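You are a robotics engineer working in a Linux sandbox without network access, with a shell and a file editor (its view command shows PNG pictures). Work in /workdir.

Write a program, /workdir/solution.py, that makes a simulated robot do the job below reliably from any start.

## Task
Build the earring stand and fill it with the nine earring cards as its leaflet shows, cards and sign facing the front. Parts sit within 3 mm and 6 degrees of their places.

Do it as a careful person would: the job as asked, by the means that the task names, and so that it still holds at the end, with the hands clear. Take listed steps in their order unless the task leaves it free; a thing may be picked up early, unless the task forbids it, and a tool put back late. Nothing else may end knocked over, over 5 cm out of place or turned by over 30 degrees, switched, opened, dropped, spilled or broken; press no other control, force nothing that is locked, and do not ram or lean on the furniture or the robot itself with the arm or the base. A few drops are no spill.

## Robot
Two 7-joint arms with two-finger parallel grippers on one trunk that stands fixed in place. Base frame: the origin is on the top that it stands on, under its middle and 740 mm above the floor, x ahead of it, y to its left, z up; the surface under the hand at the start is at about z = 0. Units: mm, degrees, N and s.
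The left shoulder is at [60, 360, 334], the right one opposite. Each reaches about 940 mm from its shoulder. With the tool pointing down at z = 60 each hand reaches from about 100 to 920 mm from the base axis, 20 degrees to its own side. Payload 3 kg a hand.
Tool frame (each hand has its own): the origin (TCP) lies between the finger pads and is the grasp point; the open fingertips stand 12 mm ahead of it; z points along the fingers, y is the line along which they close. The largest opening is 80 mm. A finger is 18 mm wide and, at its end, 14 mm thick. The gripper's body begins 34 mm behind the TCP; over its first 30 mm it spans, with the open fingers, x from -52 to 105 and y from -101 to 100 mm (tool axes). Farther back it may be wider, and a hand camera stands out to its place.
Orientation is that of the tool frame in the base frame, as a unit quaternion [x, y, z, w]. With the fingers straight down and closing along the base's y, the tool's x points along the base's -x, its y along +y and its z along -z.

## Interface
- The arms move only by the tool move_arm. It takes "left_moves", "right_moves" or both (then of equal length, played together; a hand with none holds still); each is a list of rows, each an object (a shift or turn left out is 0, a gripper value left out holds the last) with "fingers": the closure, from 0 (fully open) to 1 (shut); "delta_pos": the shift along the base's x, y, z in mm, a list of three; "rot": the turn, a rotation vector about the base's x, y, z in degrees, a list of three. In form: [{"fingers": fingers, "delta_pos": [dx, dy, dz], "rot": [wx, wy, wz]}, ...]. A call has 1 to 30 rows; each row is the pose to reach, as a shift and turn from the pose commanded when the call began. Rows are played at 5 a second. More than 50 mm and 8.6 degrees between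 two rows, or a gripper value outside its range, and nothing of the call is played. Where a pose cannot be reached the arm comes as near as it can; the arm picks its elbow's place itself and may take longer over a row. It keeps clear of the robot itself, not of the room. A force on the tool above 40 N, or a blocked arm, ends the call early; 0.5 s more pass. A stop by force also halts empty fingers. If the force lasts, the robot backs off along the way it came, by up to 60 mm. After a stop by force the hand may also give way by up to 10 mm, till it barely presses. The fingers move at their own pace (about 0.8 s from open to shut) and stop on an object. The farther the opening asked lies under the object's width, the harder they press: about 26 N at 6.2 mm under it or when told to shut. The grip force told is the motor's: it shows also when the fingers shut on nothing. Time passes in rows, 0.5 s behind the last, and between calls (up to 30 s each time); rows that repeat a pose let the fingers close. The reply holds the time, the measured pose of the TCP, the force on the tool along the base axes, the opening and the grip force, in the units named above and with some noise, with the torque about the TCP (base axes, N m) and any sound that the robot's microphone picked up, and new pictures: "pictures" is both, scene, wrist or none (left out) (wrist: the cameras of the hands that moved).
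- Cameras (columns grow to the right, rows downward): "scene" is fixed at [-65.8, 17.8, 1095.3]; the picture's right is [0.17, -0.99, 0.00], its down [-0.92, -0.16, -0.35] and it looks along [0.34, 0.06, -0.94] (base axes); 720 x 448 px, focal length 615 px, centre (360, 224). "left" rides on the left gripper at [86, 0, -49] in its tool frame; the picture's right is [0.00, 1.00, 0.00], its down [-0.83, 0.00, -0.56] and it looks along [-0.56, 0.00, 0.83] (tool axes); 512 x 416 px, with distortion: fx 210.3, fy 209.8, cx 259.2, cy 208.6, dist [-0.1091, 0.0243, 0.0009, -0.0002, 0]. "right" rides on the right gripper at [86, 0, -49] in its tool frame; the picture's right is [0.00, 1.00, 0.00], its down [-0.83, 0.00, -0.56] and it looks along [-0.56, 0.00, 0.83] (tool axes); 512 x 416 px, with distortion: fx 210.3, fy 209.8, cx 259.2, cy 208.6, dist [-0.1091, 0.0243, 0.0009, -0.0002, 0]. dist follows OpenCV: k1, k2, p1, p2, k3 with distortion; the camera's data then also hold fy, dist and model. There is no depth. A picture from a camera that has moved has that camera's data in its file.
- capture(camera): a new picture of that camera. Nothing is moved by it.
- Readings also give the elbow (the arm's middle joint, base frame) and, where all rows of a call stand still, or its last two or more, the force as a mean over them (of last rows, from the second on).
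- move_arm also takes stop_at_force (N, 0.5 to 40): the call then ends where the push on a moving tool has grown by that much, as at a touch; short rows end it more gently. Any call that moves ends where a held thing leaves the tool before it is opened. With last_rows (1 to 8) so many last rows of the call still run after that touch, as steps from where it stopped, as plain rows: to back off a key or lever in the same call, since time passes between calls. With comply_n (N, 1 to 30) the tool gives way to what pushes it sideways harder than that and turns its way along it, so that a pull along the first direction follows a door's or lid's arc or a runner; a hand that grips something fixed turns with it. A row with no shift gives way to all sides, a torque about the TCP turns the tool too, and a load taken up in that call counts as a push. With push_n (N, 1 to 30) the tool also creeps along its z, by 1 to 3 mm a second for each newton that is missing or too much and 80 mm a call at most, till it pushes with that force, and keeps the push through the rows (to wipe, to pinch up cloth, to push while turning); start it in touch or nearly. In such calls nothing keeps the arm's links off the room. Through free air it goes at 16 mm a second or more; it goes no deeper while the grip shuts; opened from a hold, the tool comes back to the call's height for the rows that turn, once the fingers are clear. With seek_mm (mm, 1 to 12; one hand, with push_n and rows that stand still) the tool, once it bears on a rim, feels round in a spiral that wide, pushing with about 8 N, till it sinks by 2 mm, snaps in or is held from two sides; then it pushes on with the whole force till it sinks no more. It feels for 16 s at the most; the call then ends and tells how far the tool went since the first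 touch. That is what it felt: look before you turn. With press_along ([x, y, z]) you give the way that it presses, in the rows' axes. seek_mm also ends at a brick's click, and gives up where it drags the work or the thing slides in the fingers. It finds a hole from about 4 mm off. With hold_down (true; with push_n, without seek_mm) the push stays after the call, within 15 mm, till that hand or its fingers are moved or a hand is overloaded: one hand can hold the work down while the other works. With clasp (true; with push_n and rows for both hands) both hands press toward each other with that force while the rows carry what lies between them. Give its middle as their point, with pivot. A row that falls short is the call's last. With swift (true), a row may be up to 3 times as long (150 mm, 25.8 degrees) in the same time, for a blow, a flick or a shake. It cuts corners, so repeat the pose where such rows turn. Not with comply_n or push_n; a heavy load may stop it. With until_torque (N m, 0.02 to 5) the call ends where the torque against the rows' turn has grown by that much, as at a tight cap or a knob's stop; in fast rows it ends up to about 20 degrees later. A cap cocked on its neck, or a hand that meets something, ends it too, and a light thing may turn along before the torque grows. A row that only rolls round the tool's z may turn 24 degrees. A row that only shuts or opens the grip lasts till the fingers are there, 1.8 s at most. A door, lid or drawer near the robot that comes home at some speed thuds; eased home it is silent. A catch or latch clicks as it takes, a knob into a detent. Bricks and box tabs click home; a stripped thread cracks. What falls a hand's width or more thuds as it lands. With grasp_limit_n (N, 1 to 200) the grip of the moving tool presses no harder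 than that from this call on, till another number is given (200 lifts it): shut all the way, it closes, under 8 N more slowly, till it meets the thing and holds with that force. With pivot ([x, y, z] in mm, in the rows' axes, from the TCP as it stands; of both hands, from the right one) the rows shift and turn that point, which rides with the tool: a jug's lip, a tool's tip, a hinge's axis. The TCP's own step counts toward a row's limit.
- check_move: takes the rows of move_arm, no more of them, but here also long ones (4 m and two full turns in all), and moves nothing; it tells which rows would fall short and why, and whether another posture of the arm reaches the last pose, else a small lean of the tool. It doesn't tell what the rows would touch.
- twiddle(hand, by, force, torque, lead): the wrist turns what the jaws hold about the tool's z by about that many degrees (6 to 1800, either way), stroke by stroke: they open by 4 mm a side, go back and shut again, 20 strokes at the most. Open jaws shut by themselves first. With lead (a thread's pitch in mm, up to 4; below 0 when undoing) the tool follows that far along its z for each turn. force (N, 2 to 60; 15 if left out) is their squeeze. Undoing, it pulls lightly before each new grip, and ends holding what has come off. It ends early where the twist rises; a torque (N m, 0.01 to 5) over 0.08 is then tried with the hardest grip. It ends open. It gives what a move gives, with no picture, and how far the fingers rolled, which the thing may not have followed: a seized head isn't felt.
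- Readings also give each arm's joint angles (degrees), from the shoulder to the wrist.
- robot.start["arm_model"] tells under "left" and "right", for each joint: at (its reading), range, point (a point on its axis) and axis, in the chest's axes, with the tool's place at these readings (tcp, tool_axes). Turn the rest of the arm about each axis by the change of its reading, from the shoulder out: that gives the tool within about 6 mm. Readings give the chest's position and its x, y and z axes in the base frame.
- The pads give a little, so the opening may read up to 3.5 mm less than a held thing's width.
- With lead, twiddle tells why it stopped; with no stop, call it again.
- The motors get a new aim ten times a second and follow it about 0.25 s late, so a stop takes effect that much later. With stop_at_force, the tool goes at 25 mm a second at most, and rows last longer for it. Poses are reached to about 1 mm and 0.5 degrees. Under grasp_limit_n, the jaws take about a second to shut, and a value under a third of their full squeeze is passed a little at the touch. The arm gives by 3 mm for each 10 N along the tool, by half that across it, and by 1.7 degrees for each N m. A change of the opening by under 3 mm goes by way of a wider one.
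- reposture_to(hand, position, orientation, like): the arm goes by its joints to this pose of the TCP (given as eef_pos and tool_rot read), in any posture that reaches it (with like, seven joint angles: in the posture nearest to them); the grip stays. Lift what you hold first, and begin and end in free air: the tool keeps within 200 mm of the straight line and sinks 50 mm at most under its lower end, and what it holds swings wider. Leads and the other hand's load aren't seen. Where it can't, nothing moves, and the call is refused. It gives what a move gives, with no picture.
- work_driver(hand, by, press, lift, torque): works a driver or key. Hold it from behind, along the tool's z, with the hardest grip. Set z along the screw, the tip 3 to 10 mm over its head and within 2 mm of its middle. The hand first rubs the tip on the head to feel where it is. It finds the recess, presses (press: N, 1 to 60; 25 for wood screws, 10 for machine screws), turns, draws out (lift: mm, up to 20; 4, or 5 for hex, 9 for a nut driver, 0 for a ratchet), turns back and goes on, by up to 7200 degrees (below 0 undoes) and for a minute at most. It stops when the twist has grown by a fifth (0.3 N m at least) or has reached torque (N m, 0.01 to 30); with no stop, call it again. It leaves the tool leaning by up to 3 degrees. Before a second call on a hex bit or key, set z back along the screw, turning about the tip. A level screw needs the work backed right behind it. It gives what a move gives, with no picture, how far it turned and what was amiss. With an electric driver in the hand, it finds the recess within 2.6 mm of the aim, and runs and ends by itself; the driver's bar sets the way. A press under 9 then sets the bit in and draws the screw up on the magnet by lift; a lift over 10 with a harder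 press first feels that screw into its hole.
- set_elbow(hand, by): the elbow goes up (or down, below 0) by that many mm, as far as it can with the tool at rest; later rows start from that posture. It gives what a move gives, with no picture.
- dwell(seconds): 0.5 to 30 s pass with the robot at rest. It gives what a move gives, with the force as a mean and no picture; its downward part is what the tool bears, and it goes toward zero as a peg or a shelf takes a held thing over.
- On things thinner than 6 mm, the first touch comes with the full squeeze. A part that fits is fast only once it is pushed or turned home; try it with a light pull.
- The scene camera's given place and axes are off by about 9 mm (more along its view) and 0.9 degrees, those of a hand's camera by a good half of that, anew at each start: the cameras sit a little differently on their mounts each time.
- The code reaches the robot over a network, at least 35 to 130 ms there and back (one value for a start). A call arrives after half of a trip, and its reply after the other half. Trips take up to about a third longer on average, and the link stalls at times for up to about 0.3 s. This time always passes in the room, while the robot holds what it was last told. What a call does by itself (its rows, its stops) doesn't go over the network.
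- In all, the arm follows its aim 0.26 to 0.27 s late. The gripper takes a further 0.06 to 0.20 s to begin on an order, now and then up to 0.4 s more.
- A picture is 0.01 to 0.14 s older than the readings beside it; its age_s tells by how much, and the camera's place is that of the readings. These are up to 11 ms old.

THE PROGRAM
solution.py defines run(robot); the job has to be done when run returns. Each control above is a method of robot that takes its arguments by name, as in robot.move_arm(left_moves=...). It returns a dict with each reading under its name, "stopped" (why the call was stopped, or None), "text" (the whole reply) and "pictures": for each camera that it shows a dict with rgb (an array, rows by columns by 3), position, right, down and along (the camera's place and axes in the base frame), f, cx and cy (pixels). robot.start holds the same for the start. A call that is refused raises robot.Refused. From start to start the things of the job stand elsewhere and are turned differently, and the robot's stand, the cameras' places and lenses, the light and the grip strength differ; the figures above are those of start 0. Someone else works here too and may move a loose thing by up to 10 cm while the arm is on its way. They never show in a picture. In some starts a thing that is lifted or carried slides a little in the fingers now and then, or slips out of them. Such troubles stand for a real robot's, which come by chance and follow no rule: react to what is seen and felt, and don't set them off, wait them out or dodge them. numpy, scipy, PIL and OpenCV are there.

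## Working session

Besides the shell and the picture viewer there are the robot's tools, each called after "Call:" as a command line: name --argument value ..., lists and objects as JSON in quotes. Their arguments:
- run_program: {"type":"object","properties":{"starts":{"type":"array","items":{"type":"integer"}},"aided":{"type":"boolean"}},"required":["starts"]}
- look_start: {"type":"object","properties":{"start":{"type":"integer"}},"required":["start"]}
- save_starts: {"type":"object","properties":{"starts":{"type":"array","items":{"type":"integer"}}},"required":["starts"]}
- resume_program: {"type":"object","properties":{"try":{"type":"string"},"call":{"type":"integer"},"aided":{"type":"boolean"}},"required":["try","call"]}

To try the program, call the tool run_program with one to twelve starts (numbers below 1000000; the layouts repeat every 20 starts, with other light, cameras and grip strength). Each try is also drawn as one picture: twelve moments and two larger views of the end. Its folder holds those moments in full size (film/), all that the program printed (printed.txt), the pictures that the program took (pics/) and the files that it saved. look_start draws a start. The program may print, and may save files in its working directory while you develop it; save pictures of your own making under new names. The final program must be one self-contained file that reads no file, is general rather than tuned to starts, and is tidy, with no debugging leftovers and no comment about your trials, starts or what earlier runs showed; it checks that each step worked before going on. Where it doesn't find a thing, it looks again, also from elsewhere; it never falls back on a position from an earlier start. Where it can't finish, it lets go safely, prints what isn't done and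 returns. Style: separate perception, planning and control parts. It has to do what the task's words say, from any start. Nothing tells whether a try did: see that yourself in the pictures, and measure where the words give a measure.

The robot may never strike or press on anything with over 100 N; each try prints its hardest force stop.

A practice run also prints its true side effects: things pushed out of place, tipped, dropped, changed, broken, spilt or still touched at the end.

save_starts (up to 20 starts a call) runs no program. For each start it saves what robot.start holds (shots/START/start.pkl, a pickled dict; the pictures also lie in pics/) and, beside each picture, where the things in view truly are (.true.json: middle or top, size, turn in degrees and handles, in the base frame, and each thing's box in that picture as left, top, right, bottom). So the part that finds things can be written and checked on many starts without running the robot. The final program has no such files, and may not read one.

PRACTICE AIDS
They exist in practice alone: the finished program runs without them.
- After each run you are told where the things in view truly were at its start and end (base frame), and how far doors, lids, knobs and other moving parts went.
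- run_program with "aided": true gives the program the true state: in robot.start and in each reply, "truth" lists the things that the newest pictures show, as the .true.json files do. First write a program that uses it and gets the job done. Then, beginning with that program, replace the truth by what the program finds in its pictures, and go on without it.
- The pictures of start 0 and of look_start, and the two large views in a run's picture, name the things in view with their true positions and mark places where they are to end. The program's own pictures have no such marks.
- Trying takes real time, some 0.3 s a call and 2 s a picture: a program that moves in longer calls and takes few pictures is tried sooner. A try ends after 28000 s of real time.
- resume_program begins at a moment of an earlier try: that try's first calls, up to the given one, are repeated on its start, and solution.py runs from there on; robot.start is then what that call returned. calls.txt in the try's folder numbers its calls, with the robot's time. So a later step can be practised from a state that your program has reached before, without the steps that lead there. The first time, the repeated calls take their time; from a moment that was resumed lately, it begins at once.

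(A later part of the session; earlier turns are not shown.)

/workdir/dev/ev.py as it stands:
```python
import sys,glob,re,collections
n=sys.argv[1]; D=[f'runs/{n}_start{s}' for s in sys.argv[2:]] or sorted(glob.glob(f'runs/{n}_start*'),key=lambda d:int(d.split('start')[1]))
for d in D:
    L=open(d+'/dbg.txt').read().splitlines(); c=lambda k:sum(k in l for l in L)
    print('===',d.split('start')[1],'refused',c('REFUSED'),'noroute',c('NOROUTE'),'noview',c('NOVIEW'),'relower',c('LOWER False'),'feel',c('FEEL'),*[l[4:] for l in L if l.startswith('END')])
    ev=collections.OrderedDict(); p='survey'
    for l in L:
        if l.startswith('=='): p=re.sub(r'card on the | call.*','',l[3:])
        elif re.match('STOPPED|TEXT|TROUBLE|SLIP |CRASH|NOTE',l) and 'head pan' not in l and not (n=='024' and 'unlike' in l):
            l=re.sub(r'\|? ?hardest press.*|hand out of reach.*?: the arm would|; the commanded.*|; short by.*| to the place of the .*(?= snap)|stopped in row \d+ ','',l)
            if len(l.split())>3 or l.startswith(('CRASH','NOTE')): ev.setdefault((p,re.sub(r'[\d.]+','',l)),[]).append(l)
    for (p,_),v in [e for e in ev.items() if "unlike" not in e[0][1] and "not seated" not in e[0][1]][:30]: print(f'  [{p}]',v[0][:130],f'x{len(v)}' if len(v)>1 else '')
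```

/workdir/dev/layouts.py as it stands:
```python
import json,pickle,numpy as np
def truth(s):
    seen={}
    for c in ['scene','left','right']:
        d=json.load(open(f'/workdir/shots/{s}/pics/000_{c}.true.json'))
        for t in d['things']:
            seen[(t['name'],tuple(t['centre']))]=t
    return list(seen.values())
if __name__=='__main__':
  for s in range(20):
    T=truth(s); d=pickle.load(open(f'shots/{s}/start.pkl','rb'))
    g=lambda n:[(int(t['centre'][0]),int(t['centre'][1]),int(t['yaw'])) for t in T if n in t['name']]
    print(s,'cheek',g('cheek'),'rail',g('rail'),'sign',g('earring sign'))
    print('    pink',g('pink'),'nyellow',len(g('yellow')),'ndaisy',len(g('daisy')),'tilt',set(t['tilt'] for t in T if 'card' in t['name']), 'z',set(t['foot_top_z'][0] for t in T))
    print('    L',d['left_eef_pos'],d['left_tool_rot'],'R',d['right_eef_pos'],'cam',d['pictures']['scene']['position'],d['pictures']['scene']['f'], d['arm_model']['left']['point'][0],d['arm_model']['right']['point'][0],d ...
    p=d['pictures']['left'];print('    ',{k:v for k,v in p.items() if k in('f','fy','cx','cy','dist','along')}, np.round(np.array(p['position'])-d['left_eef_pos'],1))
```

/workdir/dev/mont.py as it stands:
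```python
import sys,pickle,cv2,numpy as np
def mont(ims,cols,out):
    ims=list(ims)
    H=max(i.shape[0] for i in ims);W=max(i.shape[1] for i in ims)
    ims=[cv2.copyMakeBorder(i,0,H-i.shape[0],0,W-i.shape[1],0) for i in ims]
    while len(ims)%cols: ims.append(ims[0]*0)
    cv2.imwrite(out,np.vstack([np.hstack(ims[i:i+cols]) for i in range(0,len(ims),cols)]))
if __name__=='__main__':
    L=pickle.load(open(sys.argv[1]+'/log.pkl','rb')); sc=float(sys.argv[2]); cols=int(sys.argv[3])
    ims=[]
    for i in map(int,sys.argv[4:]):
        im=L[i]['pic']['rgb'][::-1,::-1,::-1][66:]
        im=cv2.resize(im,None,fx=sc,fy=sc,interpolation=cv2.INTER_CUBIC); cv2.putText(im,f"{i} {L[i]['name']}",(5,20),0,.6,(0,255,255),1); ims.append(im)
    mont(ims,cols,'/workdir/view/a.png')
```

```bash
cd /workdir && ls dev dev/src && wc -l dev/src/*.py && python3 dev/ev.py 045 102 100 | head -60
```

```text
dev:
b1.py
build.sh
c1.py
c2.py
c3.py
cal0.py
cal1.py
cal6.pkl
cal_cam.npy
cal_eef.npy
cal_mix.npy
colours.pkl
colours3.pkl
dlib.py
ed.py
ev.py
fr.py
gaps.py
lay.py
layouts.py
mkres.py
mont.py
o2.py
ortho.py
py
repost.pkl
sol.py
solution_keep.py
src
src_024
src_027
src_029
src_032
src_037
src_040
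src_042
src_045
src_old1
t1.py
t10.py
t11.py
t12.py
t13.py
t14.py
t15.py
t16.py
t17.py
t18.py
t19.py
t2.py
t20.py
t21.py
t22.py
t23.py
t24.py
t25.py
t26.py
t27.py
t28.py
t29.py
t3.py
t30.py
t31.py
t32.py
t33.py
t34.py
t35.py
t36.py
t4.py
t5.py
t6.py
t7.py
t8.py
t9.py
x_debug.py
x_drop.py
x_go.py
x_go1.py
x_job.py
x_one.py
x_probe.py
x_res.py
x_survey.py
x_tmp.py
xlib.py

dev/src:
00_geometry.py
10_shapes.py
20_views.py
21_fit.py
22_find.py
30_kinematics.py
31_routes.py
32_grasps.py
33_places.py
34_transfers.py
40_control.py
50_survey.py
51_build.py
   190 dev/src/00_geometry.py
   180 dev/src/10_shapes.py
    94 dev/src/20_views.py
   224 dev/src/21_fit.py
   255 dev/src/22_find.py
   164 dev/src/30_kinematics.py
   201 dev/src/31_routes.py
   131 dev/src/32_grasps.py
    95 dev/src/33_places.py
   294 dev/src/34_transfers.py
   205 dev/src/40_control.py
   164 dev/src/50_survey.py
   298 dev/src/51_build.py
  2495 total
=== 102 refused 0 noroute 0 noview 2 relower 4 feel 6 cpu 125 s, 114 views, 994 calls, t 1583
  [right bottom rail] TEXT 779 move_arm right  meet the robot's body x3
  [right bottom rail] NOTE no seat felt [-0.89 0.13 1.33] 
  [right bottom rail] NOTE examine right call 795 t 1286 snap 45 
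  [left bottom rail] NOTE examine left call 916 t 1461 snap 50 
  [middle bottom rail] TROUBLE in fill the middle card on the bottom rail could not be set in snap 53 
=== 100 refused 0 noroute 0 noview 0 relower 8 feel 7 cpu 166 s, 152 views, 1190 calls, t 1958
  [middle rail] STOPPED 208 reposture_to stopped (right hand): the held thing left the tool 
  [middle rail] TEXT 208 reposture_to heard: thud 
  [middle rail] TROUBLE in deliver the rail slipped out of the fingers snap 13 
  [middle rail] NOTE find_fallen rail [530.29 -178.48 12.8 ] call 208 t 353 snap 14 
  [middle rail] NOTE found rail [504.8 -266.2 9.4] x [-0.23 0.97 -0.01] z [-0.01 0.01 1. ] call 244 t 407 snap 15 
  [middle rail] NOTE examine left call 253 t 426 snap 17 
  [left bottom rail] NOTE examine right call 789 t 1321 snap 52 
  [right post] NOTE examine right call 917 t 1522 snap 58 x3
  [right post] TROUBLE in deliver the right post does not go in snap 60 
```

```bash
cd /workdir && cat dev/dlib.py && cat dev/t28.py && cat dev/t33.py
```

```text
import os; os.environ['OMP_NUM_THREADS']=os.environ['OPENBLAS_NUM_THREADS']='1'
import sys,pickle,json,time,glob
sys.path.insert(0,'/workdir/dev')
import sol
from sol import *
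from mont import mont
from layouts import truth
np.set_printoptions(suppress=True,precision=2,linewidth=200)
def leaflet_places(b): return list(itertools.chain(*leaflet_steps(b)))
def true_things(T):
    out=[]
    for t in T:
        n=t['name']; yaw=t['yaw']+90
        if 'cheek' in n: sh=CHEEK
        elif 'post' in n: sh=POST
        elif 'rail' in n: sh=RAIL
        elif 'earring sign' in n: sh=SIGN
        elif 'earring card' in n: sh=CARDS[[k for k in CARDS if k in n][0]]
        elif 'stand base' in n: sh=BASE
        elif 'parts block' in n: sh=HOLDER
        elif 'card block' in n: sh=RACK
        else: continue
        out.append(Thing(n,sh,shift(*t['centre'])@turn(z=yaw)@turn(y=-t['tilt'] if 'earring card' in n else 0)@shift(*-sh.middle)))
    return out
def views_of(run):
    L=pickle.load(open(f'/workdir/runs/{run}/log.pkl','rb')); M={h:GIVEN_MOUNT.copy() for h in HANDS}; V=[]
    for e in L:
        p=e['pic'];h=e['hand']
        ax=Rotation.from_matrix(np.transpose([p[k] for k in('right','down','along')])).as_matrix()
        if 'read' in e:
            r=e['read'];o=OTHER[h]
            tool=pose_of(r[h+'_eef_pos'],ax@GIVEN_MOUNT[:3,:3].T); ot=pose_of(r[o+'_eef_pos'],Rotation.from_quat(r[o+'_tool_rot']).as_matrix())
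            cover=Solids.join([Solids.join([HAND,finger_solids(r[h+'_width'])]).at(tool),hand_solids(r[o+'_width']).at(ot)])
        else: tool=pose_of(e['eef'][:3,3],ax@GIVEN_MOUNT[:3,:3].T); cover=Solids(**e['cover'])
        V.append(View(p,tool,M[h],cover)); V[-1].hand=h; V[-1].name=e['name']
    return V,M
def draw(view,subjects,things,sc=2,crop=True,pad=25,label=''):
    im=cv2.resize(np.clip(view.picture['rgb'][...,::-1]*(150/np.exp(view.table_colour[1])),0,255).astype('u1'),None,fx=sc,fy=sc,interpolation=cv2.INTER_CUBIC); P=[]
    for t in subjects:
        l=Outline(t,view,things)
        if not len(l.point): continue
        l.measure(2.); m=l.misses(); P+=list(l.pixel)
        for p,w,e in zip(l.pixel,l.worth,m):
            c=(0,255,0) if w>.3 and abs(e)<.7 else (0,255,255) if w>.3 and abs(e)<1.3 else (0,0,255)
            q=np.round((p+.5)*sc-.5).astype(int); im[q[1],q[0]]=c
            if sc>=2: im[q[1]:q[1]+2,q[0]:q[0]+2]=c
    if crop and P:
        lo=np.maximum((np.min(P,0)-pad)*sc,0).astype(int);hi=((np.max(P,0)+pad)*sc).astype(int); im=im[lo[1]:hi[1],lo[0]:hi[0]]
    if view.pose[2,1]>0: im=im[::-1,::-1]
    im=im.copy(); cv2.putText(im,label,(3,14),0,.5,(0,255,255),1)
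    return im
FLAT=lambda a,b:(a,a,0,0,0,b)
def face_rows(t,v,T):
    l=Outline(t,v,T)
    if not len(l.point): return []
    l.measure(2.); e=t.shape.edges; rows=[]; m=l.misses()
    for i in np.flatnonzero(l.worth>.5):
        k=np.flatnonzero((length(e.point-l.local[0][i])<1e-6))[0]; r={}
        for n in e.normals[k]:
            a=np.abs(n).argmax()
            key=('xyz'[a]+'+-'[int(n[a]<0)],round(e.point[k][a],2)) if abs(n[a])>.9999 and t.shape is not POST or a==2 else ('r',0)
            r[key]=r.get(key,0)+(dot(n,l.local[2][i])*l.scale[i])*(np.sign(n[a]) if key[0]!='r' else .5 if t.shape is POST else 1)
        rows.append((r,m[i]))
    return rows
def faces(rows):
    keys=sorted({k for r,_ in rows for k in r}); A=np.array([[r.get(k,0) for k in keys] for r,_ in rows]); b=np.array([m for _,m in rows]); x=np.zeros(len(keys))
    for c in(2,1,.5,.5):
        w=1/(1+((b-A@x)/c)**2); H=(A.T*w)@A+np.eye(len(keys))*.3; x=np.linalg.solve(H,(A.T*w)@b)
    sd=np.sqrt(np.diag(np.linalg.inv(H)))
    print('  '.join(f'{k[0]}{k[1]:g}>{k[1]+d:.2f}' for k,d,s in zip(keys,x,sd) if s<.5))
def shape_of(k): return Shape('white',[k]) if isinstance(k,tuple) else CARDS[k] if k in CARDS else getattr(sol,k)
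def things_of(L): return [Thing(n,shape_of(k),p.copy()) for n,k,p in L]
class Run:
    def __init__(s,n):
        s.dir='/workdir/runs/%03d_start%d'%tuple(map(int,n.split('_'))); s.d=pickle.load(open(s.dir+'/dbg.pkl','rb')); s.startno=int(s.dir.split('start')[1])
        s.pics=sorted((f for f in glob.glob(s.dir+'/pics/*.png') if '/000_' not in f),key=lambda f:int(os.path.basename(f).split('_')[0]))
        s.pics=s.pics[-len(s.d['views']):]; s.mounts=s.d['mounts']; s.things=things_of(s.d['things'])
    @functools.cache
    def tc(s,h):
        f=glob.glob(s.dir+f'/pics/000_{h}.png') or [s.pics[next(i for i,e in enumerate(s.d['views']) if e['hand']==h)]]
        return table_colour_in(dict(rgb=cv2.imread(f[0])[...,::-1]))
    def view(s,i,mount=None):
        e=s.d['views'][i]; v=View(dict(e['pic'],rgb=cv2.imread(s.pics[i])[...,::-1].copy()),e['tool'],s.mounts[e['hand']] if mount is None else mount,Solids(**e['cover']),s.tc(e['hand'])); v.hand=e['hand']; v.index=i%len(s.pics); return v
    def fit(s,k,after=True):
        r=s.d['fits'][k]; T=things_of(r['before']); V=[s.view(i,m) for i,m in zip(r['views'],r['mounts'])]; f=Freedom(T[:r['n']],r['frame'],r['spread'],r.get('loose',1))
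        for v,sl in zip(V,r['slack' if after else 'slack0']): v.slack=sl
        if after: f.set(r['six'])
        return f,V,T,[T[i] for i in r['anchors']]
    def snap(s,k):
        class R: start=s.d['start']
        e=s.d['snaps'][k]; d=Driver(R); sc=d.scene; sc.things=things_of(e['things']); sc.fixtures=Solids(**e['fixtures'])
        g=lambda i:None if i is None else sc.things[i]
        for t,c in zip(sc.things,e['carriers']): t.carrier=g(c)
        for h,a in e['arms'].items(): vars(sc.arms[h]).update(a,load=g(a['load']),grasp=a['grasp'] and Grasp(**a['grasp']))
        places=leaflet_places(sc.things[0]) if sc.things else []
        for p,i in zip(places,e['parts']): p.part=g(i)
        return sc,places,next((p for p in places if p.name==e['place']),None)
def show_fits(r,ks,cols=4,W=400,H=330,after=True):
    ims=[]
    for k in ks:
        f,V,T,A=r.fit(k,after)
        for v in V:
            im=draw(v,f.things,T,sc=3,pad=30); c=min(W/im.shape[1],H/im.shape[0]); im=cv2.resize(im,None,fx=c,fy=c,interpolation=cv2.INTER_AREA)
            cv2.putText(im,f'{k}/{v.index}',(3,14),0,.5,(0,255,255),1); ims.append(im)
    mont(ims,cols,'/workdir/view/a.png')
def show_views(r,ks,cols=3,c=1):
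    ims=[]
    for k in ks:
        v=r.view(k); ims.append(cv2.resize(draw(v,[],[],sc=1,label=f'{v.index} {v.hand}'),None,fx=c,fy=c,interpolation=cv2.INTER_AREA))
    mont(ims,cols,'/workdir/view/a.png')
from dlib import *
def tell(sc,part,place):
    t=time.time(); o=next(Relay(sc,part,place).fetches(),None); g=None if o else Relay(sc,part,place).drag()
    return 'fetch' if o else (g and (g[0].hand,float(round(g[1].cost,1)),str(carry(inverse(part.pose),g[1].tools[1][:3,3]).round()),str(g[1].tools[1][:3,2].round(1)),str((g[1].tools[-1]-g[1].tools[1])[:2,3].round()))),'%.0fs'%(time.time()-t)
if __name__=='__main__':
  r=Run('37_78')
  for k in (32,40,51):
    sc,_,place=r.snap(k); part=sc.things[17]
    for a in sc.arms.values(): a.load=None
    print(k,place.name,part.middle,tell(sc,part,place))
  K=pickle.load(open('/tmp/keep_card.pkl','rb'))
  for n in (0,1,2,3,4,6,13,20):
    d,k,i,p,ok=K[n]; sc,places,place=Run(d).snap(k); part=sc.things[i]; part.pose=p; part.carrier=None
    for q in places:
        if q.shape in CARDS.values() and not q.part and q is not place:
            c=next(t for t in sc.things if t.shape is q.shape and t is not part and t.carrier is not q.base); c.pose=q.at_rest(); c.carrier=q.base; q.part=c
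    print(n,place.name,tell(sc,part,place),flush=True)
# for each card delivery: true gap of the hand to the other cards at the seat, and heights at which lowering ended
from dlib import *
import re
for d in sorted(glob.glob('/workdir/runs/0%s_*'%sys.argv[1])):
    n=d.split('/')[-1].replace('_start','_'); r=Run(n); L=open(d+'/dbg.txt').read().split('\n')
    for i,l in enumerate(L):
        if not l.startswith(' DELIVER'): continue
        sc,_,pl=r.snap(int(l.split()[-1])); a=sc.loaded_arm()
        if 'card' not in pl.name: continue
        re_=Reacher(sc,a,a.load).delivery(pl,a.held)
        if not re_: continue
        g=hand_solids(1).at(re_.tools[-1]).gaps(solids_of(t for t in sc.things if 'card' in t.name and t is not a.load),15).min()
        H=[x.split()[1][0]+x.split()[-1] for x in itertools.takewhile(lambda x:not x.startswith((' DELIVER','==')),L[i+1:]) if x.startswith(' LOWER')]
        if g<2.5 or len(H)>1: print(n,pl.name,'gap %.1f'%g,l.split()[4],H)
```

```bash
cd /workdir && cat dev/src/34_transfers.py dev/src/32_grasps.py
```

```text
RELEASE = 12.0
BACK_OFF = 55.0
HANDOVER_COST = 7.0


def gripping_pose(part, grasp):
    """Where the tool has to be. A part that leans in a slot will be set upright by the fingers."""
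    upright = shift(*part.pose[:3, 3]) @ turn(z=heading(part.pose))
    tool = (upright if part.carrier and not grasp.edgewise else part.pose) @ grasp.pose
    return tool @ turn_about((0, np.sign(grasp.rock) * grasp.width / 2, tool[2, 3]), x=grasp.rock)


def raised(tool, distance):
    """The tool moved as nearly upward as it can go with a part between its open fingers."""
    across = tool[:3, 1]
    return shift(*(distance * unit(Z - across * across[2] - 0.02 * tool[:3, 2]))) @ tool


@dataclass
class Reach:
    """A straight way for a hand, from a pose in free air to one at the work: the poses, postures and cost."""
    tools: list
    postures: list
    cost: float


class Reacher:
    """Judges straight ways for one arm that handles a part. The other arm is parked, or in the given postures."""

    def __init__(self, scene, arm, part, partner_postures=None):
        cards = [thing for thing in scene.things if thing.shape in CARDS.values() and thing is not part]
        firm = scene.obstacles(arm, [part, *cards], partner_postures or [PARKED])
        self.arm, self.part, self.deliveries = arm, part, {}
        # A card in a slot rocks out of the way.
        self.obstacles = Solids.join([firm, solids_of(cards).grown(-3)])

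    def reach(self, way, opening, tips=0.0):
        """The Reach along that way, or None. The fingers may meet something with their last `tips` mm."""
        hand = hand_solids(opening, FINGERTIP - tips)
        gaps = hand.at([*way, between(*way[-2:], 0.5)]).gaps(self.obstacles, 15).min(1).reshape(len(way) + 1, -1).min(0)
        body, fingers = gaps[:-6].min(), gaps[-6:].min()
        found = body > 2 and fingers > 1.5 and best_postures(self.arm, way, hand, self.obstacles)
        tightness = 3 * (1 - body / 15) ** 2 + 3 * max(1 - fingers / 5, 0) ** 2
        return Reach(way, found[1], tightness + found[0]) if found else None

    def fetch(self, grasp):
        """The way to take the part with that grasp, or None. A part that lies flat is taken with the tips on the ground."""
        tool = gripping_pose(self.part, grasp)
        tips = 4.5 if abs(self.part.pose[2, 2]) < 0.5 else 0.0
        if tool[2, 2] > 0.1 or grasp.rock and self.part.corners[:, 2].min() > 3:
            return None
        reaches = [self.reach([raised(tool, lift), tool], grasp.opening, tips) for lift in (60, 36)]
        return min(filter(None, reaches), key=lambda reach: reach.cost + (reach is reaches[1]), default=None)

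    def stroke(self, tool, slide=None):
        """The way to set the tips of the shut fingers down at that pose, slide them along and lift them; or None."""
        way = [tool] if slide is None else [shift(*share * slide) @ tool for share in np.linspace(0, 1, 7)]
        return self.reach([backed_off(way[0], 40), *way, backed_off(way[-1], 40)], 0, tips=6)

    def delivery(self, place, grasp):
        """The way to set the part in its place with that grasp, or None."""
        poses = [turn(z=yaw) @ grasp.pose for yaw in HANDLING[place.shape].yaws]
        key = place, min(tuple(pose.round(2).ravel()) for pose in poses)
        if key not in self.deliveries:
            reaches = [self.reach([place.above(place.hover) @ pose, place.above(0) @ pose], grasp.width + RELEASE)
                       for pose in poses if abs(pose[2, 1]) < 0.1]
            self.deliveries[key] = min(filter(None, reaches), key=lambda reach: reach.cost, default=None)
        return self.deliveries[key]


def meeting_poses(giver, held, taken):
    """(Cost, pose) for the poses of a part between the arms at which each hand comes from its own side.
    A card is hard to make out if it faces the ceiling's light."""
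    glare = 3 * (giver.load.shape in CARDS.values())
    wrists = [carry(grasp.pose, -150 * Z) for grasp in (held, taken)]
    level = pose_of((0, 0, 0), Rotation.align_vectors([giver.side * Y], [wrists[0] - wrists[1]])[0].as_matrix())
    level = level @ shift(*-(held.pose + taken.pose)[:3, 3] / 2)
    poses = []
    for x, z, yaw, roll in itertools.product((330, 420, 510), (230, 310, 400), both_ways(0, 25), range(0, 360, 30)):
        pose = shift(x, 0, z) @ turn(z=yaw) @ turn(y=roll) @ level
        pointing = (pose @ (held.pose + taken.pose))[:3, 2] / 2
        poses.append((z / 150 + abs(yaw) / 50 - 2 * dot(pointing, unit(X - Z)) + glare * pose[2, 0] ** 4, pose))
    return sorted(poses, key=cost_of)[:120]


def upper_face(part):
    """The normal, in the part's frame, of the face that looks most nearly upward."""
    return max(np.r_[np.eye(3), -np.eye(3)], key=lambda normal: dot(part.pose[2, :3], normal))


def laid_flat(part):
    """The pose of the part once it has sunk flat onto the table."""
    levelling = Rotation.align_vectors([Z], [part.pose[:3, :3] @ upper_face(part)])[0].as_rotvec(degrees=True)
    level = turn_about(part.middle, *levelling) @ part.pose
    return shift(z=-carry(level, part.shape.corners)[:, 2].min()) @ level


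def presses_on(part):
    """Yields (cost, tool pose) for the ways to set the shut fingers' tips on the part's upper face."""
    shape, normal = part.shape, upper_face(part)
    for shares in lattice(*([0.5 * side] if side else both_ways(0, 0.35 * (size > 40)) for side, size in zip(normal, shape.size))):
        point = shape.middle + shares * shape.size
        if shape.solids.distances([point]).min() < 0.1:
            for yaw, lean, tilt in itertools.product(range(0, 360, 30), both_ways(0, 15, 30, 45), both_ways(0, 15, 30)):
                attitude = turn(z=yaw) @ turn(y=180 + lean) @ turn(x=tilt)
                tip = -np.sign(attitude[2, :3].round(3)) * (FINGER_FLANK, FINGER_FLANK, FINGERTIP)
                yield (6 * length(shares - normal / 2) + abs(lean) / 20 + abs(tilt) / 10,
                       shift(*carry(part.pose, point)) @ attitude @ shift(*-tip))


def slides_of(scene, part):
    """Yields the straight slides on which a lying part runs into nothing, the shortest first."""
    others = Solids.join([scene.fixtures, solids_of(thing for thing in scene.things if thing is not part)])
    body = part.shape.solids.at(shift(z=3) @ part.pose)
    least = np.minimum(body.gaps(others, 1).min(0), 0) - 6
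    for distance, azimuth in itertools.product((40, 70, 110, 160), range(0, 360, 15)):
        way = [shift(*gone * radial(azimuth)) for gone in range(10, distance + 1, 10)]
        if np.all(body.at(way).gaps(others, 1) > least):
            yield distance * radial(azimuth)


class Relay:
    """Plans how a part gets to its place: in the hand that takes it up, or passed from hand to hand.
    A hold is an arm with a grasp; `failures` are the (part, arm, grasp) with which something has gone wrong."""

    def __init__(self, scene, part, place, failures=()):
        self.scene, self.part, self.place = scene, part, place
        self.failed = [hold for other, *hold in failures if other is part]
        self.reachers = {arm: Reacher(scene, arm, part) for arm in scene.arms.values()}

    def penalty(self, arm, grasp):
        return sum(2 + 4 * (failed_grasp is grasp) for failed_arm, failed_grasp in self.failed if failed_arm is arm)

    def holds(self):
        """Yields (cost still to come, hold) for the holds from which the part can get to its place, the cheapest first."""
        queue, order, done = [], itertools.count(), set()

        def put(cost, stage, *hold):
            if hold not in done or stage == "passed on":
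                heapq.heappush(queue, (cost, next(order), stage, hold))

        for arm, grasp in itertools.product(self.reachers, HANDLING[self.part.shape].grasps):
            put(grasp.cost + self.penalty(arm, grasp), "untried", arm, grasp)
        while queue:
            cost, _, stage, (arm, grasp) = heapq.heappop(queue)
            if stage == "untried":
                reach = self.reachers[arm].delivery(self.place, grasp)
                if reach:
                    put(cost + reach.cost, "good", arm, grasp)
            elif stage == "passed on":
                giver = self.scene.partner(arm)
                for other in sharing(self.part.shape, grasp):
                    put(cost + other.cost + self.penalty(giver, other), "good", giver, other)
            elif (arm, grasp) not in done:
                done.add((arm, grasp))
                yield cost, (arm, grasp)
                put(cost + HANDOVER_COST, "passed on", arm, grasp)

    def fetches(self):
        """Yields (cost, (part, arm, grasp, reach)) for the ways to take the part up."""
        def work_out(hold):
            reach = self.reachers[hold[0]].fetch(hold[1])
            return reach and (reach.cost, (self.part, *hold, reach))

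        return cheapest_first(self.holds(), work_out)

    def may_poke(self):
        """Whether it is still worth while to try shut fingers on the part."""
        return sum(grasp is None for _, grasp in self.failed) < 4

    def nudge(self):
        """(Arm, reach) for pushing the top of the part, which leans in its place, to where it belongs; or None.
        The shut fingers come down beside it and push with their flank."""
        shape, rest = self.part.shape, self.place.at_rest()
        off = carry(inverse(rest) @ self.part.pose, shape.high * Z)[0]
        side = np.sign(off)

        def work_out(option):
            arm, pushed = option
            beside = shift(*(off + 5 * side) * self.place.base.pose[:3, 0]) @ pushed
            reach = self.reachers[arm].reach([backed_off(beside, 35), beside, pushed], 0)
            return reach and (reach.cost, (arm, reach))

        options = [(abs(y) / 15 + lean / 15 + abs(tilt) / 15 + self.penalty(arm, None),
                    (arm, rest @ shift(side * shape.high[0], y, shape.high[2]) @ turn(y=-lean)
                     @ shift(side * FINGER_FLANK, 0, FINGERTIP - 8) @ turn(x=tilt) @ turn(z=yaw) @ turn(y=180)))
                   for arm, y, lean, tilt, yaw in
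                   itertools.product(self.reachers, both_ways(0, 24), (0, 15, 30), both_ways(0, 20, 40), (0, 180))]
        return next(cheapest_first(sorted(options * self.may_poke(), key=cost_of), work_out), (0, None))[1]

    def would_be_in_reach(self, pose):
        """Whether the part could be taken up if it lay there."""
        moved = replace(self.part, pose=pose)
        things = [moved if thing is self.part else thing for thing in self.scene.things]
        return not overlaps(moved, things) and any(Relay(replace(self.scene, things=things), moved, self.place).fetches())

    def drag(self):
        """(Arm, reach) for dragging the part, which lies where it can't be gripped, to where it can; or None.
        The shut fingers press on it with their tips."""
        def work_out(option):
            reach = self.reachers[option[0]].stroke(option[1])
            return reach and (reach.cost, option)

        options = [(cost + self.penalty(arm, None), (arm, tool)) for cost, tool in presses_on(self.part) for arm in self.reachers]
        presses = list(itertools.islice(cheapest_first(sorted(options * self.may_poke(), key=cost_of), work_out), 25))
        flat = laid_flat(self.part)
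        for slide in slides_of(self.scene, self.part) if presses else ():
            strokes = ((arm, self.reachers[arm].stroke(tool, slide)) for _, (arm, tool) in presses)
            ends = (shift(*share * slide) @ turn_about(self.part.middle, z=yaw) @ flat for share, yaw in ((0.9, -10), (1, 10)))
            if (found := next(filter(all, strokes), None)) and all(map(self.would_be_in_reach, ends)):
                return found
        return None

    def delivery(self, arm):
        """The way to set the load in its place, or None. If there is room, it begins so high up
        that even a load that has turned in the fingers is above the stand."""
        reacher = self.reachers[arm]
        reach = reacher.delivery(self.place, arm.held)
        for lift in (15 + 0.65 * self.part.shape.size[2], 25) if reach else ():
            longer = reacher.reach([shift(z=lift) @ reach.tools[0], *reach.tools], arm.grasp.width + RELEASE)
            if longer and longer.cost < reach.cost + 1:
                return longer
        return reach

    def meeting(self, giver, grasp):
        """(Cost, (grasp, the giver's reach, the taker's reach)) for handing the part over to that grasp, or None.
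        After each failure the hands meet elsewhere."""
        def work_out(pose):
            given, taken = ([backed_off(pose @ g.pose, BACK_OFF), pose @ g.pose] for g in (giver.held, grasp))
            reacher = self.reachers[giver]
            give = (hand_room(giver.gripper(), given, reacher.obstacles).min() > 25
                    and reacher.reach(given, giver.grasp.opening))
            take = give and Reacher(self.scene, self.scene.partner(giver), self.part, give.postures[1:]).reach(taken, grasp.opening)
            return take and (give.cost + take.cost, (grasp, give, take))

        meetings = cheapest_first(meeting_poses(giver, giver.held, grasp), work_out)
        return [None, *itertools.islice(meetings, 1 + len(self.failed))][-1]

    def handover(self, giver):
        """(Grasp, the giver's reach, the taker's reach) for the best handover, or None if none is worth while."""
        direct, free = self.delivery(giver), sharing(self.part.shape, giver.held)
        limit = direct.cost + self.penalty(giver, giver.grasp) - HANDOVER_COST if direct else np.inf
        holds = itertools.takewhile(lambda hold: cost_of(hold) < limit, self.holds() if limit > 0 else ())
        grasps = (grasp for _, (arm, grasp) in holds if arm is not giver and grasp in free and not grasp.rock)
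        meetings = (self.meeting(giver, grasp) for grasp in itertools.islice(grasps, 25))
        return next((meeting[1] for meeting in meetings if meeting), None)


def ways_down(scene, arm):
    """Yields reaches that bring the load down to the table, the farthest from other things first."""
    reacher = Reacher(scene, arm, arm.load)
    height = max(carry(arm.grip, arm.load.shape.corners)[:, 2].max(), FINGERTIP)
    spots = lattice(range(260, 560, 50), arm.side * np.arange(-150, 500, 50), [0])
    room = solids_of(thing for thing in scene.things if thing is not arm.load).distances(spots).min(1)
    for spot, yaw in itertools.product(spots[np.argsort(-room)[:30]], range(0, 360, 90)):
        tool = shift(*spot) @ turn(z=yaw) @ turn(y=180)
        if reach := reacher.reach([backed_off(tool, height + 60), backed_off(tool, height + 5)], WIDEST):
            yield reach


def spares_for(scene, place):
    return [thing for thing in scene.things if thing.shape is place.shape and thing.carrier is not place.base]


def fetches_for(scene, place, failures=()):
    """Like Relay.fetches, for any spare part that suits the place. Parts that stand close to an arm's column
    count as cheaper, since they block their neighbours and can't be set in with just any grasp.
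    So does a loose part that has given trouble, since it may lie in the way."""
    def fetches(part):
        distance = min(length((part.middle - arm.chain.shoulder)[:2]) for arm in scene.arms.values())
        bonus = np.interp(distance, (100, 208, 235), (16, 12, 0))
        bonus += 25 * (not part.carrier and any(part in failure for failure in failures))
        return ((cost - bonus, fetch) for cost, fetch in Relay(scene, part, place, failures).fetches())

    return heapq.merge(*map(fetches, spares_for(scene, place)), key=cost_of)


def drags_for(scene, place, failures):
    """Yields (part, arm, reach) for the loose parts that suit the place and can be dragged into reach. A post would roll."""
    for part in spares_for(scene, place):
        if drag := not part.carrier and part.shape is not POST and Relay(scene, part, place, failures).drag():
            yield part, *drag


def easiest_order(scene, places):
    """The cost and the order in which the places are filled most easily, found by playing each order through."""
    orders = []
    for place in places:
        for cost, (part, *_) in itertools.islice(fetches_for(scene, place), 1):
            things = [replace(part, pose=place.at_rest(), carrier=place.base) if thing is part else thing
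                      for thing in scene.things]
            further, order = easiest_order(replace(scene, things=things), [other for other in places if other is not place])
            orders.append((cost + further, [place] + order))
    return min(orders, key=cost_of, default=(100 * len(places), places))
TILTS = both_ways(0, 8, 16, 21, 27, 35, 45, 60)
FEW_TILTS = both_ways(0, 25, 50)


@dataclass(eq=False)
class Grasp:
    """The tool's pose in a part's frame, the part's width between the fingers, and the opening to come with.
    With `rock` the hand comes leaning to one finger's side, and the closing fingers rock the part on its edge."""
    pose: np.ndarray
    width: float
    opening: float
    cost: float
    rock: float = 0.0

    @property
    def edgewise(self):
        """Whether the fingers hold a plate by its edges."""
        return self.width > 40


def pinches(along, across, width, points, tilts=FEW_TILTS, spare=20.0):
    """Yields grasps that come along one axis and close across another, at points (x, y, z, cost)."""
    for (*point, cost), side, tilt in itertools.product(points, SIDES, tilts):
        pose = pose_of(point, np.c_[np.cross(side * across, along), side * across, along]) @ turn(y=tilt)
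        yield Grasp(pose, width, min(width + spare, WIDEST), cost + (tilt / 40) ** 2)


def spread_out(x, offsets, z, cost=0.0):
    return [(x, y, z, cost + abs(y) / 25) for y in both_ways(*offsets)]


def cheek_grasps():
    yield from pinches(-Z, Y, 6, [(32, 0, 105, 0), (47, 0, 101, 0.7), (-14, 0, 74, 0.5), (-52, 0, 36, 2)], TILTS)
    yield from pinches(-X, Y, 6, [(51, 0, 100, 1), (51, 0, 65, 0), (51, 0, 32, 1)])
    yield from pinches(X, Y, 6, [(-51, 0, 32, 1)])
    yield from pinches(Z, Y, 6, [(-35, 0, 12, 1), (35, 0, 12, 1)])
    for side, (y, tilts, cost) in itertools.product(SIDES, ((1, both_ways(0, 25), 1), (FINGERTIP - 4, both_ways(0, 10), 3))):
        yield from pinches(-side * Y, X, 41.2, [(43, side * y, 101, cost)], tilts)
        yield from pinches(-side * Y, Z, 52, [(-38, side * y, 26, cost + 1)], tilts)


def rail_grasps():
    yield from pinches(-Z, X, 18, spread_out(0, (0, 20, 40, 60, 74), 17.5), both_ways(0, 8, 16, 25), 14)
    yield from pinches(Z, X, 18, spread_out(0, (0, 40, 70), 1.5), both_ways(0, 20), 14)
    for side in SIDES:
        yield from pinches(-side * X, Z, 19, spread_out(8 * side, (0, 30, 70), 9.5), both_ways(0, 20), 14)


def post_grasps():
    for yaw in range(0, 180, 30):
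        yield from pinches(-Z, radial(yaw), 12, [(0, 0, 196, 0)], both_ways(0, 12, 25, 45), 18)
        for side in SIDES:
            out = side * radial(yaw + 90)
            points = [(*(6.5 * out + z * Z), cost) for z, cost in ((194, 3), (106, 1), (50, 2), (15, 4))]
            yield from pinches(-out, radial(yaw), 12, points, both_ways(0, 20), 18)


def rocking(grasps):
    for grasp, rock in itertools.product(grasps, both_ways(7, 14, 20)):
        yield replace(grasp, rock=rock, opening=grasp.opening + abs(rock), cost=grasp.cost + abs(rock) / 5)


def sign_grasps():
    yield from pinches(-Z, X, 22, spread_out(0, (0, 20, 40), 27), TILTS, 18)
    yield from rocking(pinches(-Z, X, 22, spread_out(0, (0, 20, 40), 27), [0], 18))
    yield from pinches(Z, X, 22, spread_out(0, (0, 40), 9))
    for side in SIDES:
        yield from pinches(-side * Y, X, 22, [(0, 68 * side, 18, 2)])
        points = spread_out(5 * side, (0, 40, 70), 18) + spread_out(16 * side, (0, 40), 18, 2)
        yield from pinches(-side * X, Z, 36, points, spare=12)
        yield from rocking(pinches(-side * X, Z, 36, points, [0], 12))


def card_grasps():
    yield from pinches(-Z, X, 1.5, spread_out(0, (0, 13), 62) + spread_out(0, (0, 13), 67, 0.8), TILTS)
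    yield from pinches(Z, X, 1.5, spread_out(0, (0, 13), 2, 0.5))
    yield from pinches(-Z, Y, 50, [(0, 0, 56, 2)], spare=16)
    for side in SIDES:
        yield from pinches(-side * Y, X, 1.5, [(0, 21 * side, 60, 1), (0, 21 * side, 8, 1)])
        yield from pinches(-side * Y, X, 1.5, [(0, 24 * side, 65, 1.5)], both_ways(24, 30))
        for x, cost in ((2, 2), (FINGERTIP - 2, 4)):
            yield from pinches(-side * X, Y, 50, [(side * x, 0, z, cost) for z in (14, 33)], [0], 16)
            yield from pinches(-side * X, Z, 66, [(side * x, 0, 33, cost + 1)], [0])


def fitting(shape, grasps):
    """Those grasps at which nothing but the finger pads meets the part."""
    return [grasp for grasp in grasps
            if hand_room(Solids.join([HAND, CAMERA]), [grasp.pose], shape.solids)[0] > 4
            and (shape is POST or hand_room(finger_solids(grasp.width + 1), [grasp.pose], shape.solids)[0] > 0)]


@dataclass
class Handling:
    """How a kind of part is gripped and set in place."""
    grasps: list
    yaws: tuple        # turns about its upright that leave it the same
    depth: float       # from the first touch down to its seat
    push: float        # the force in N at which a descent stops
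    sight: tuple       # azimuth to either side, dip and distance for the other hand's camera
    play: tuple = (0.6, 0.6, 0.8, 1.0, 1.0, 0.6)     # how far it may shift and turn in its seat
    fall: float = 1.5                                # how far above its seat it may be let go


HANDLING = {
    CHEEK: Handling(fitting(CHEEK, cheek_grasps()), (0,), 20, 9.0, (75, 30, 170)),
    RAIL: Handling(fitting(RAIL, rail_grasps()), (0, 180), 13, 5.0, (55, 30, 230)),
    POST: Handling(fitting(POST, post_grasps()), tuple(range(0, 360, 30)), 20, 7.0, (100, 30, 190)),
    SIGN: Handling(fitting(SIGN, sign_grasps()), (0,), 20, 6.0, (50, 10, 190)),
    **dict.fromkeys(CARDS.values(), Handling(fitting(CARDS["hoop"], card_grasps()), (0,), 10, 3.5, (30, 25, 140),
                                             (0.6, 0.8, 0.8, 1.0, 3.0, 0.8), 3.5)),
}


def backed_off(tool, distance):
    return tool @ shift(z=-distance)


@functools.cache
def sharing(shape, grasp):
    """The grasps with which the other hand can come and hold a part that is held with this one."""
    grasps = HANDLING[shape].grasps
    hand = hand_solids(grasp.opening).at([grasp.pose, backed_off(grasp.pose, 30)])
    free = []
    for opening in {other.opening for other in grasps}:
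        alike = [other for other in grasps if other.opening == opening]
        for distance in (0, 30):
            tools = [backed_off(other.pose, distance) for other in alike]
            alike = tools and list(itertools.compress(alike, hand_room(hand_solids(opening), tools, hand, 8) > 7))
        free += alike
    return free
```

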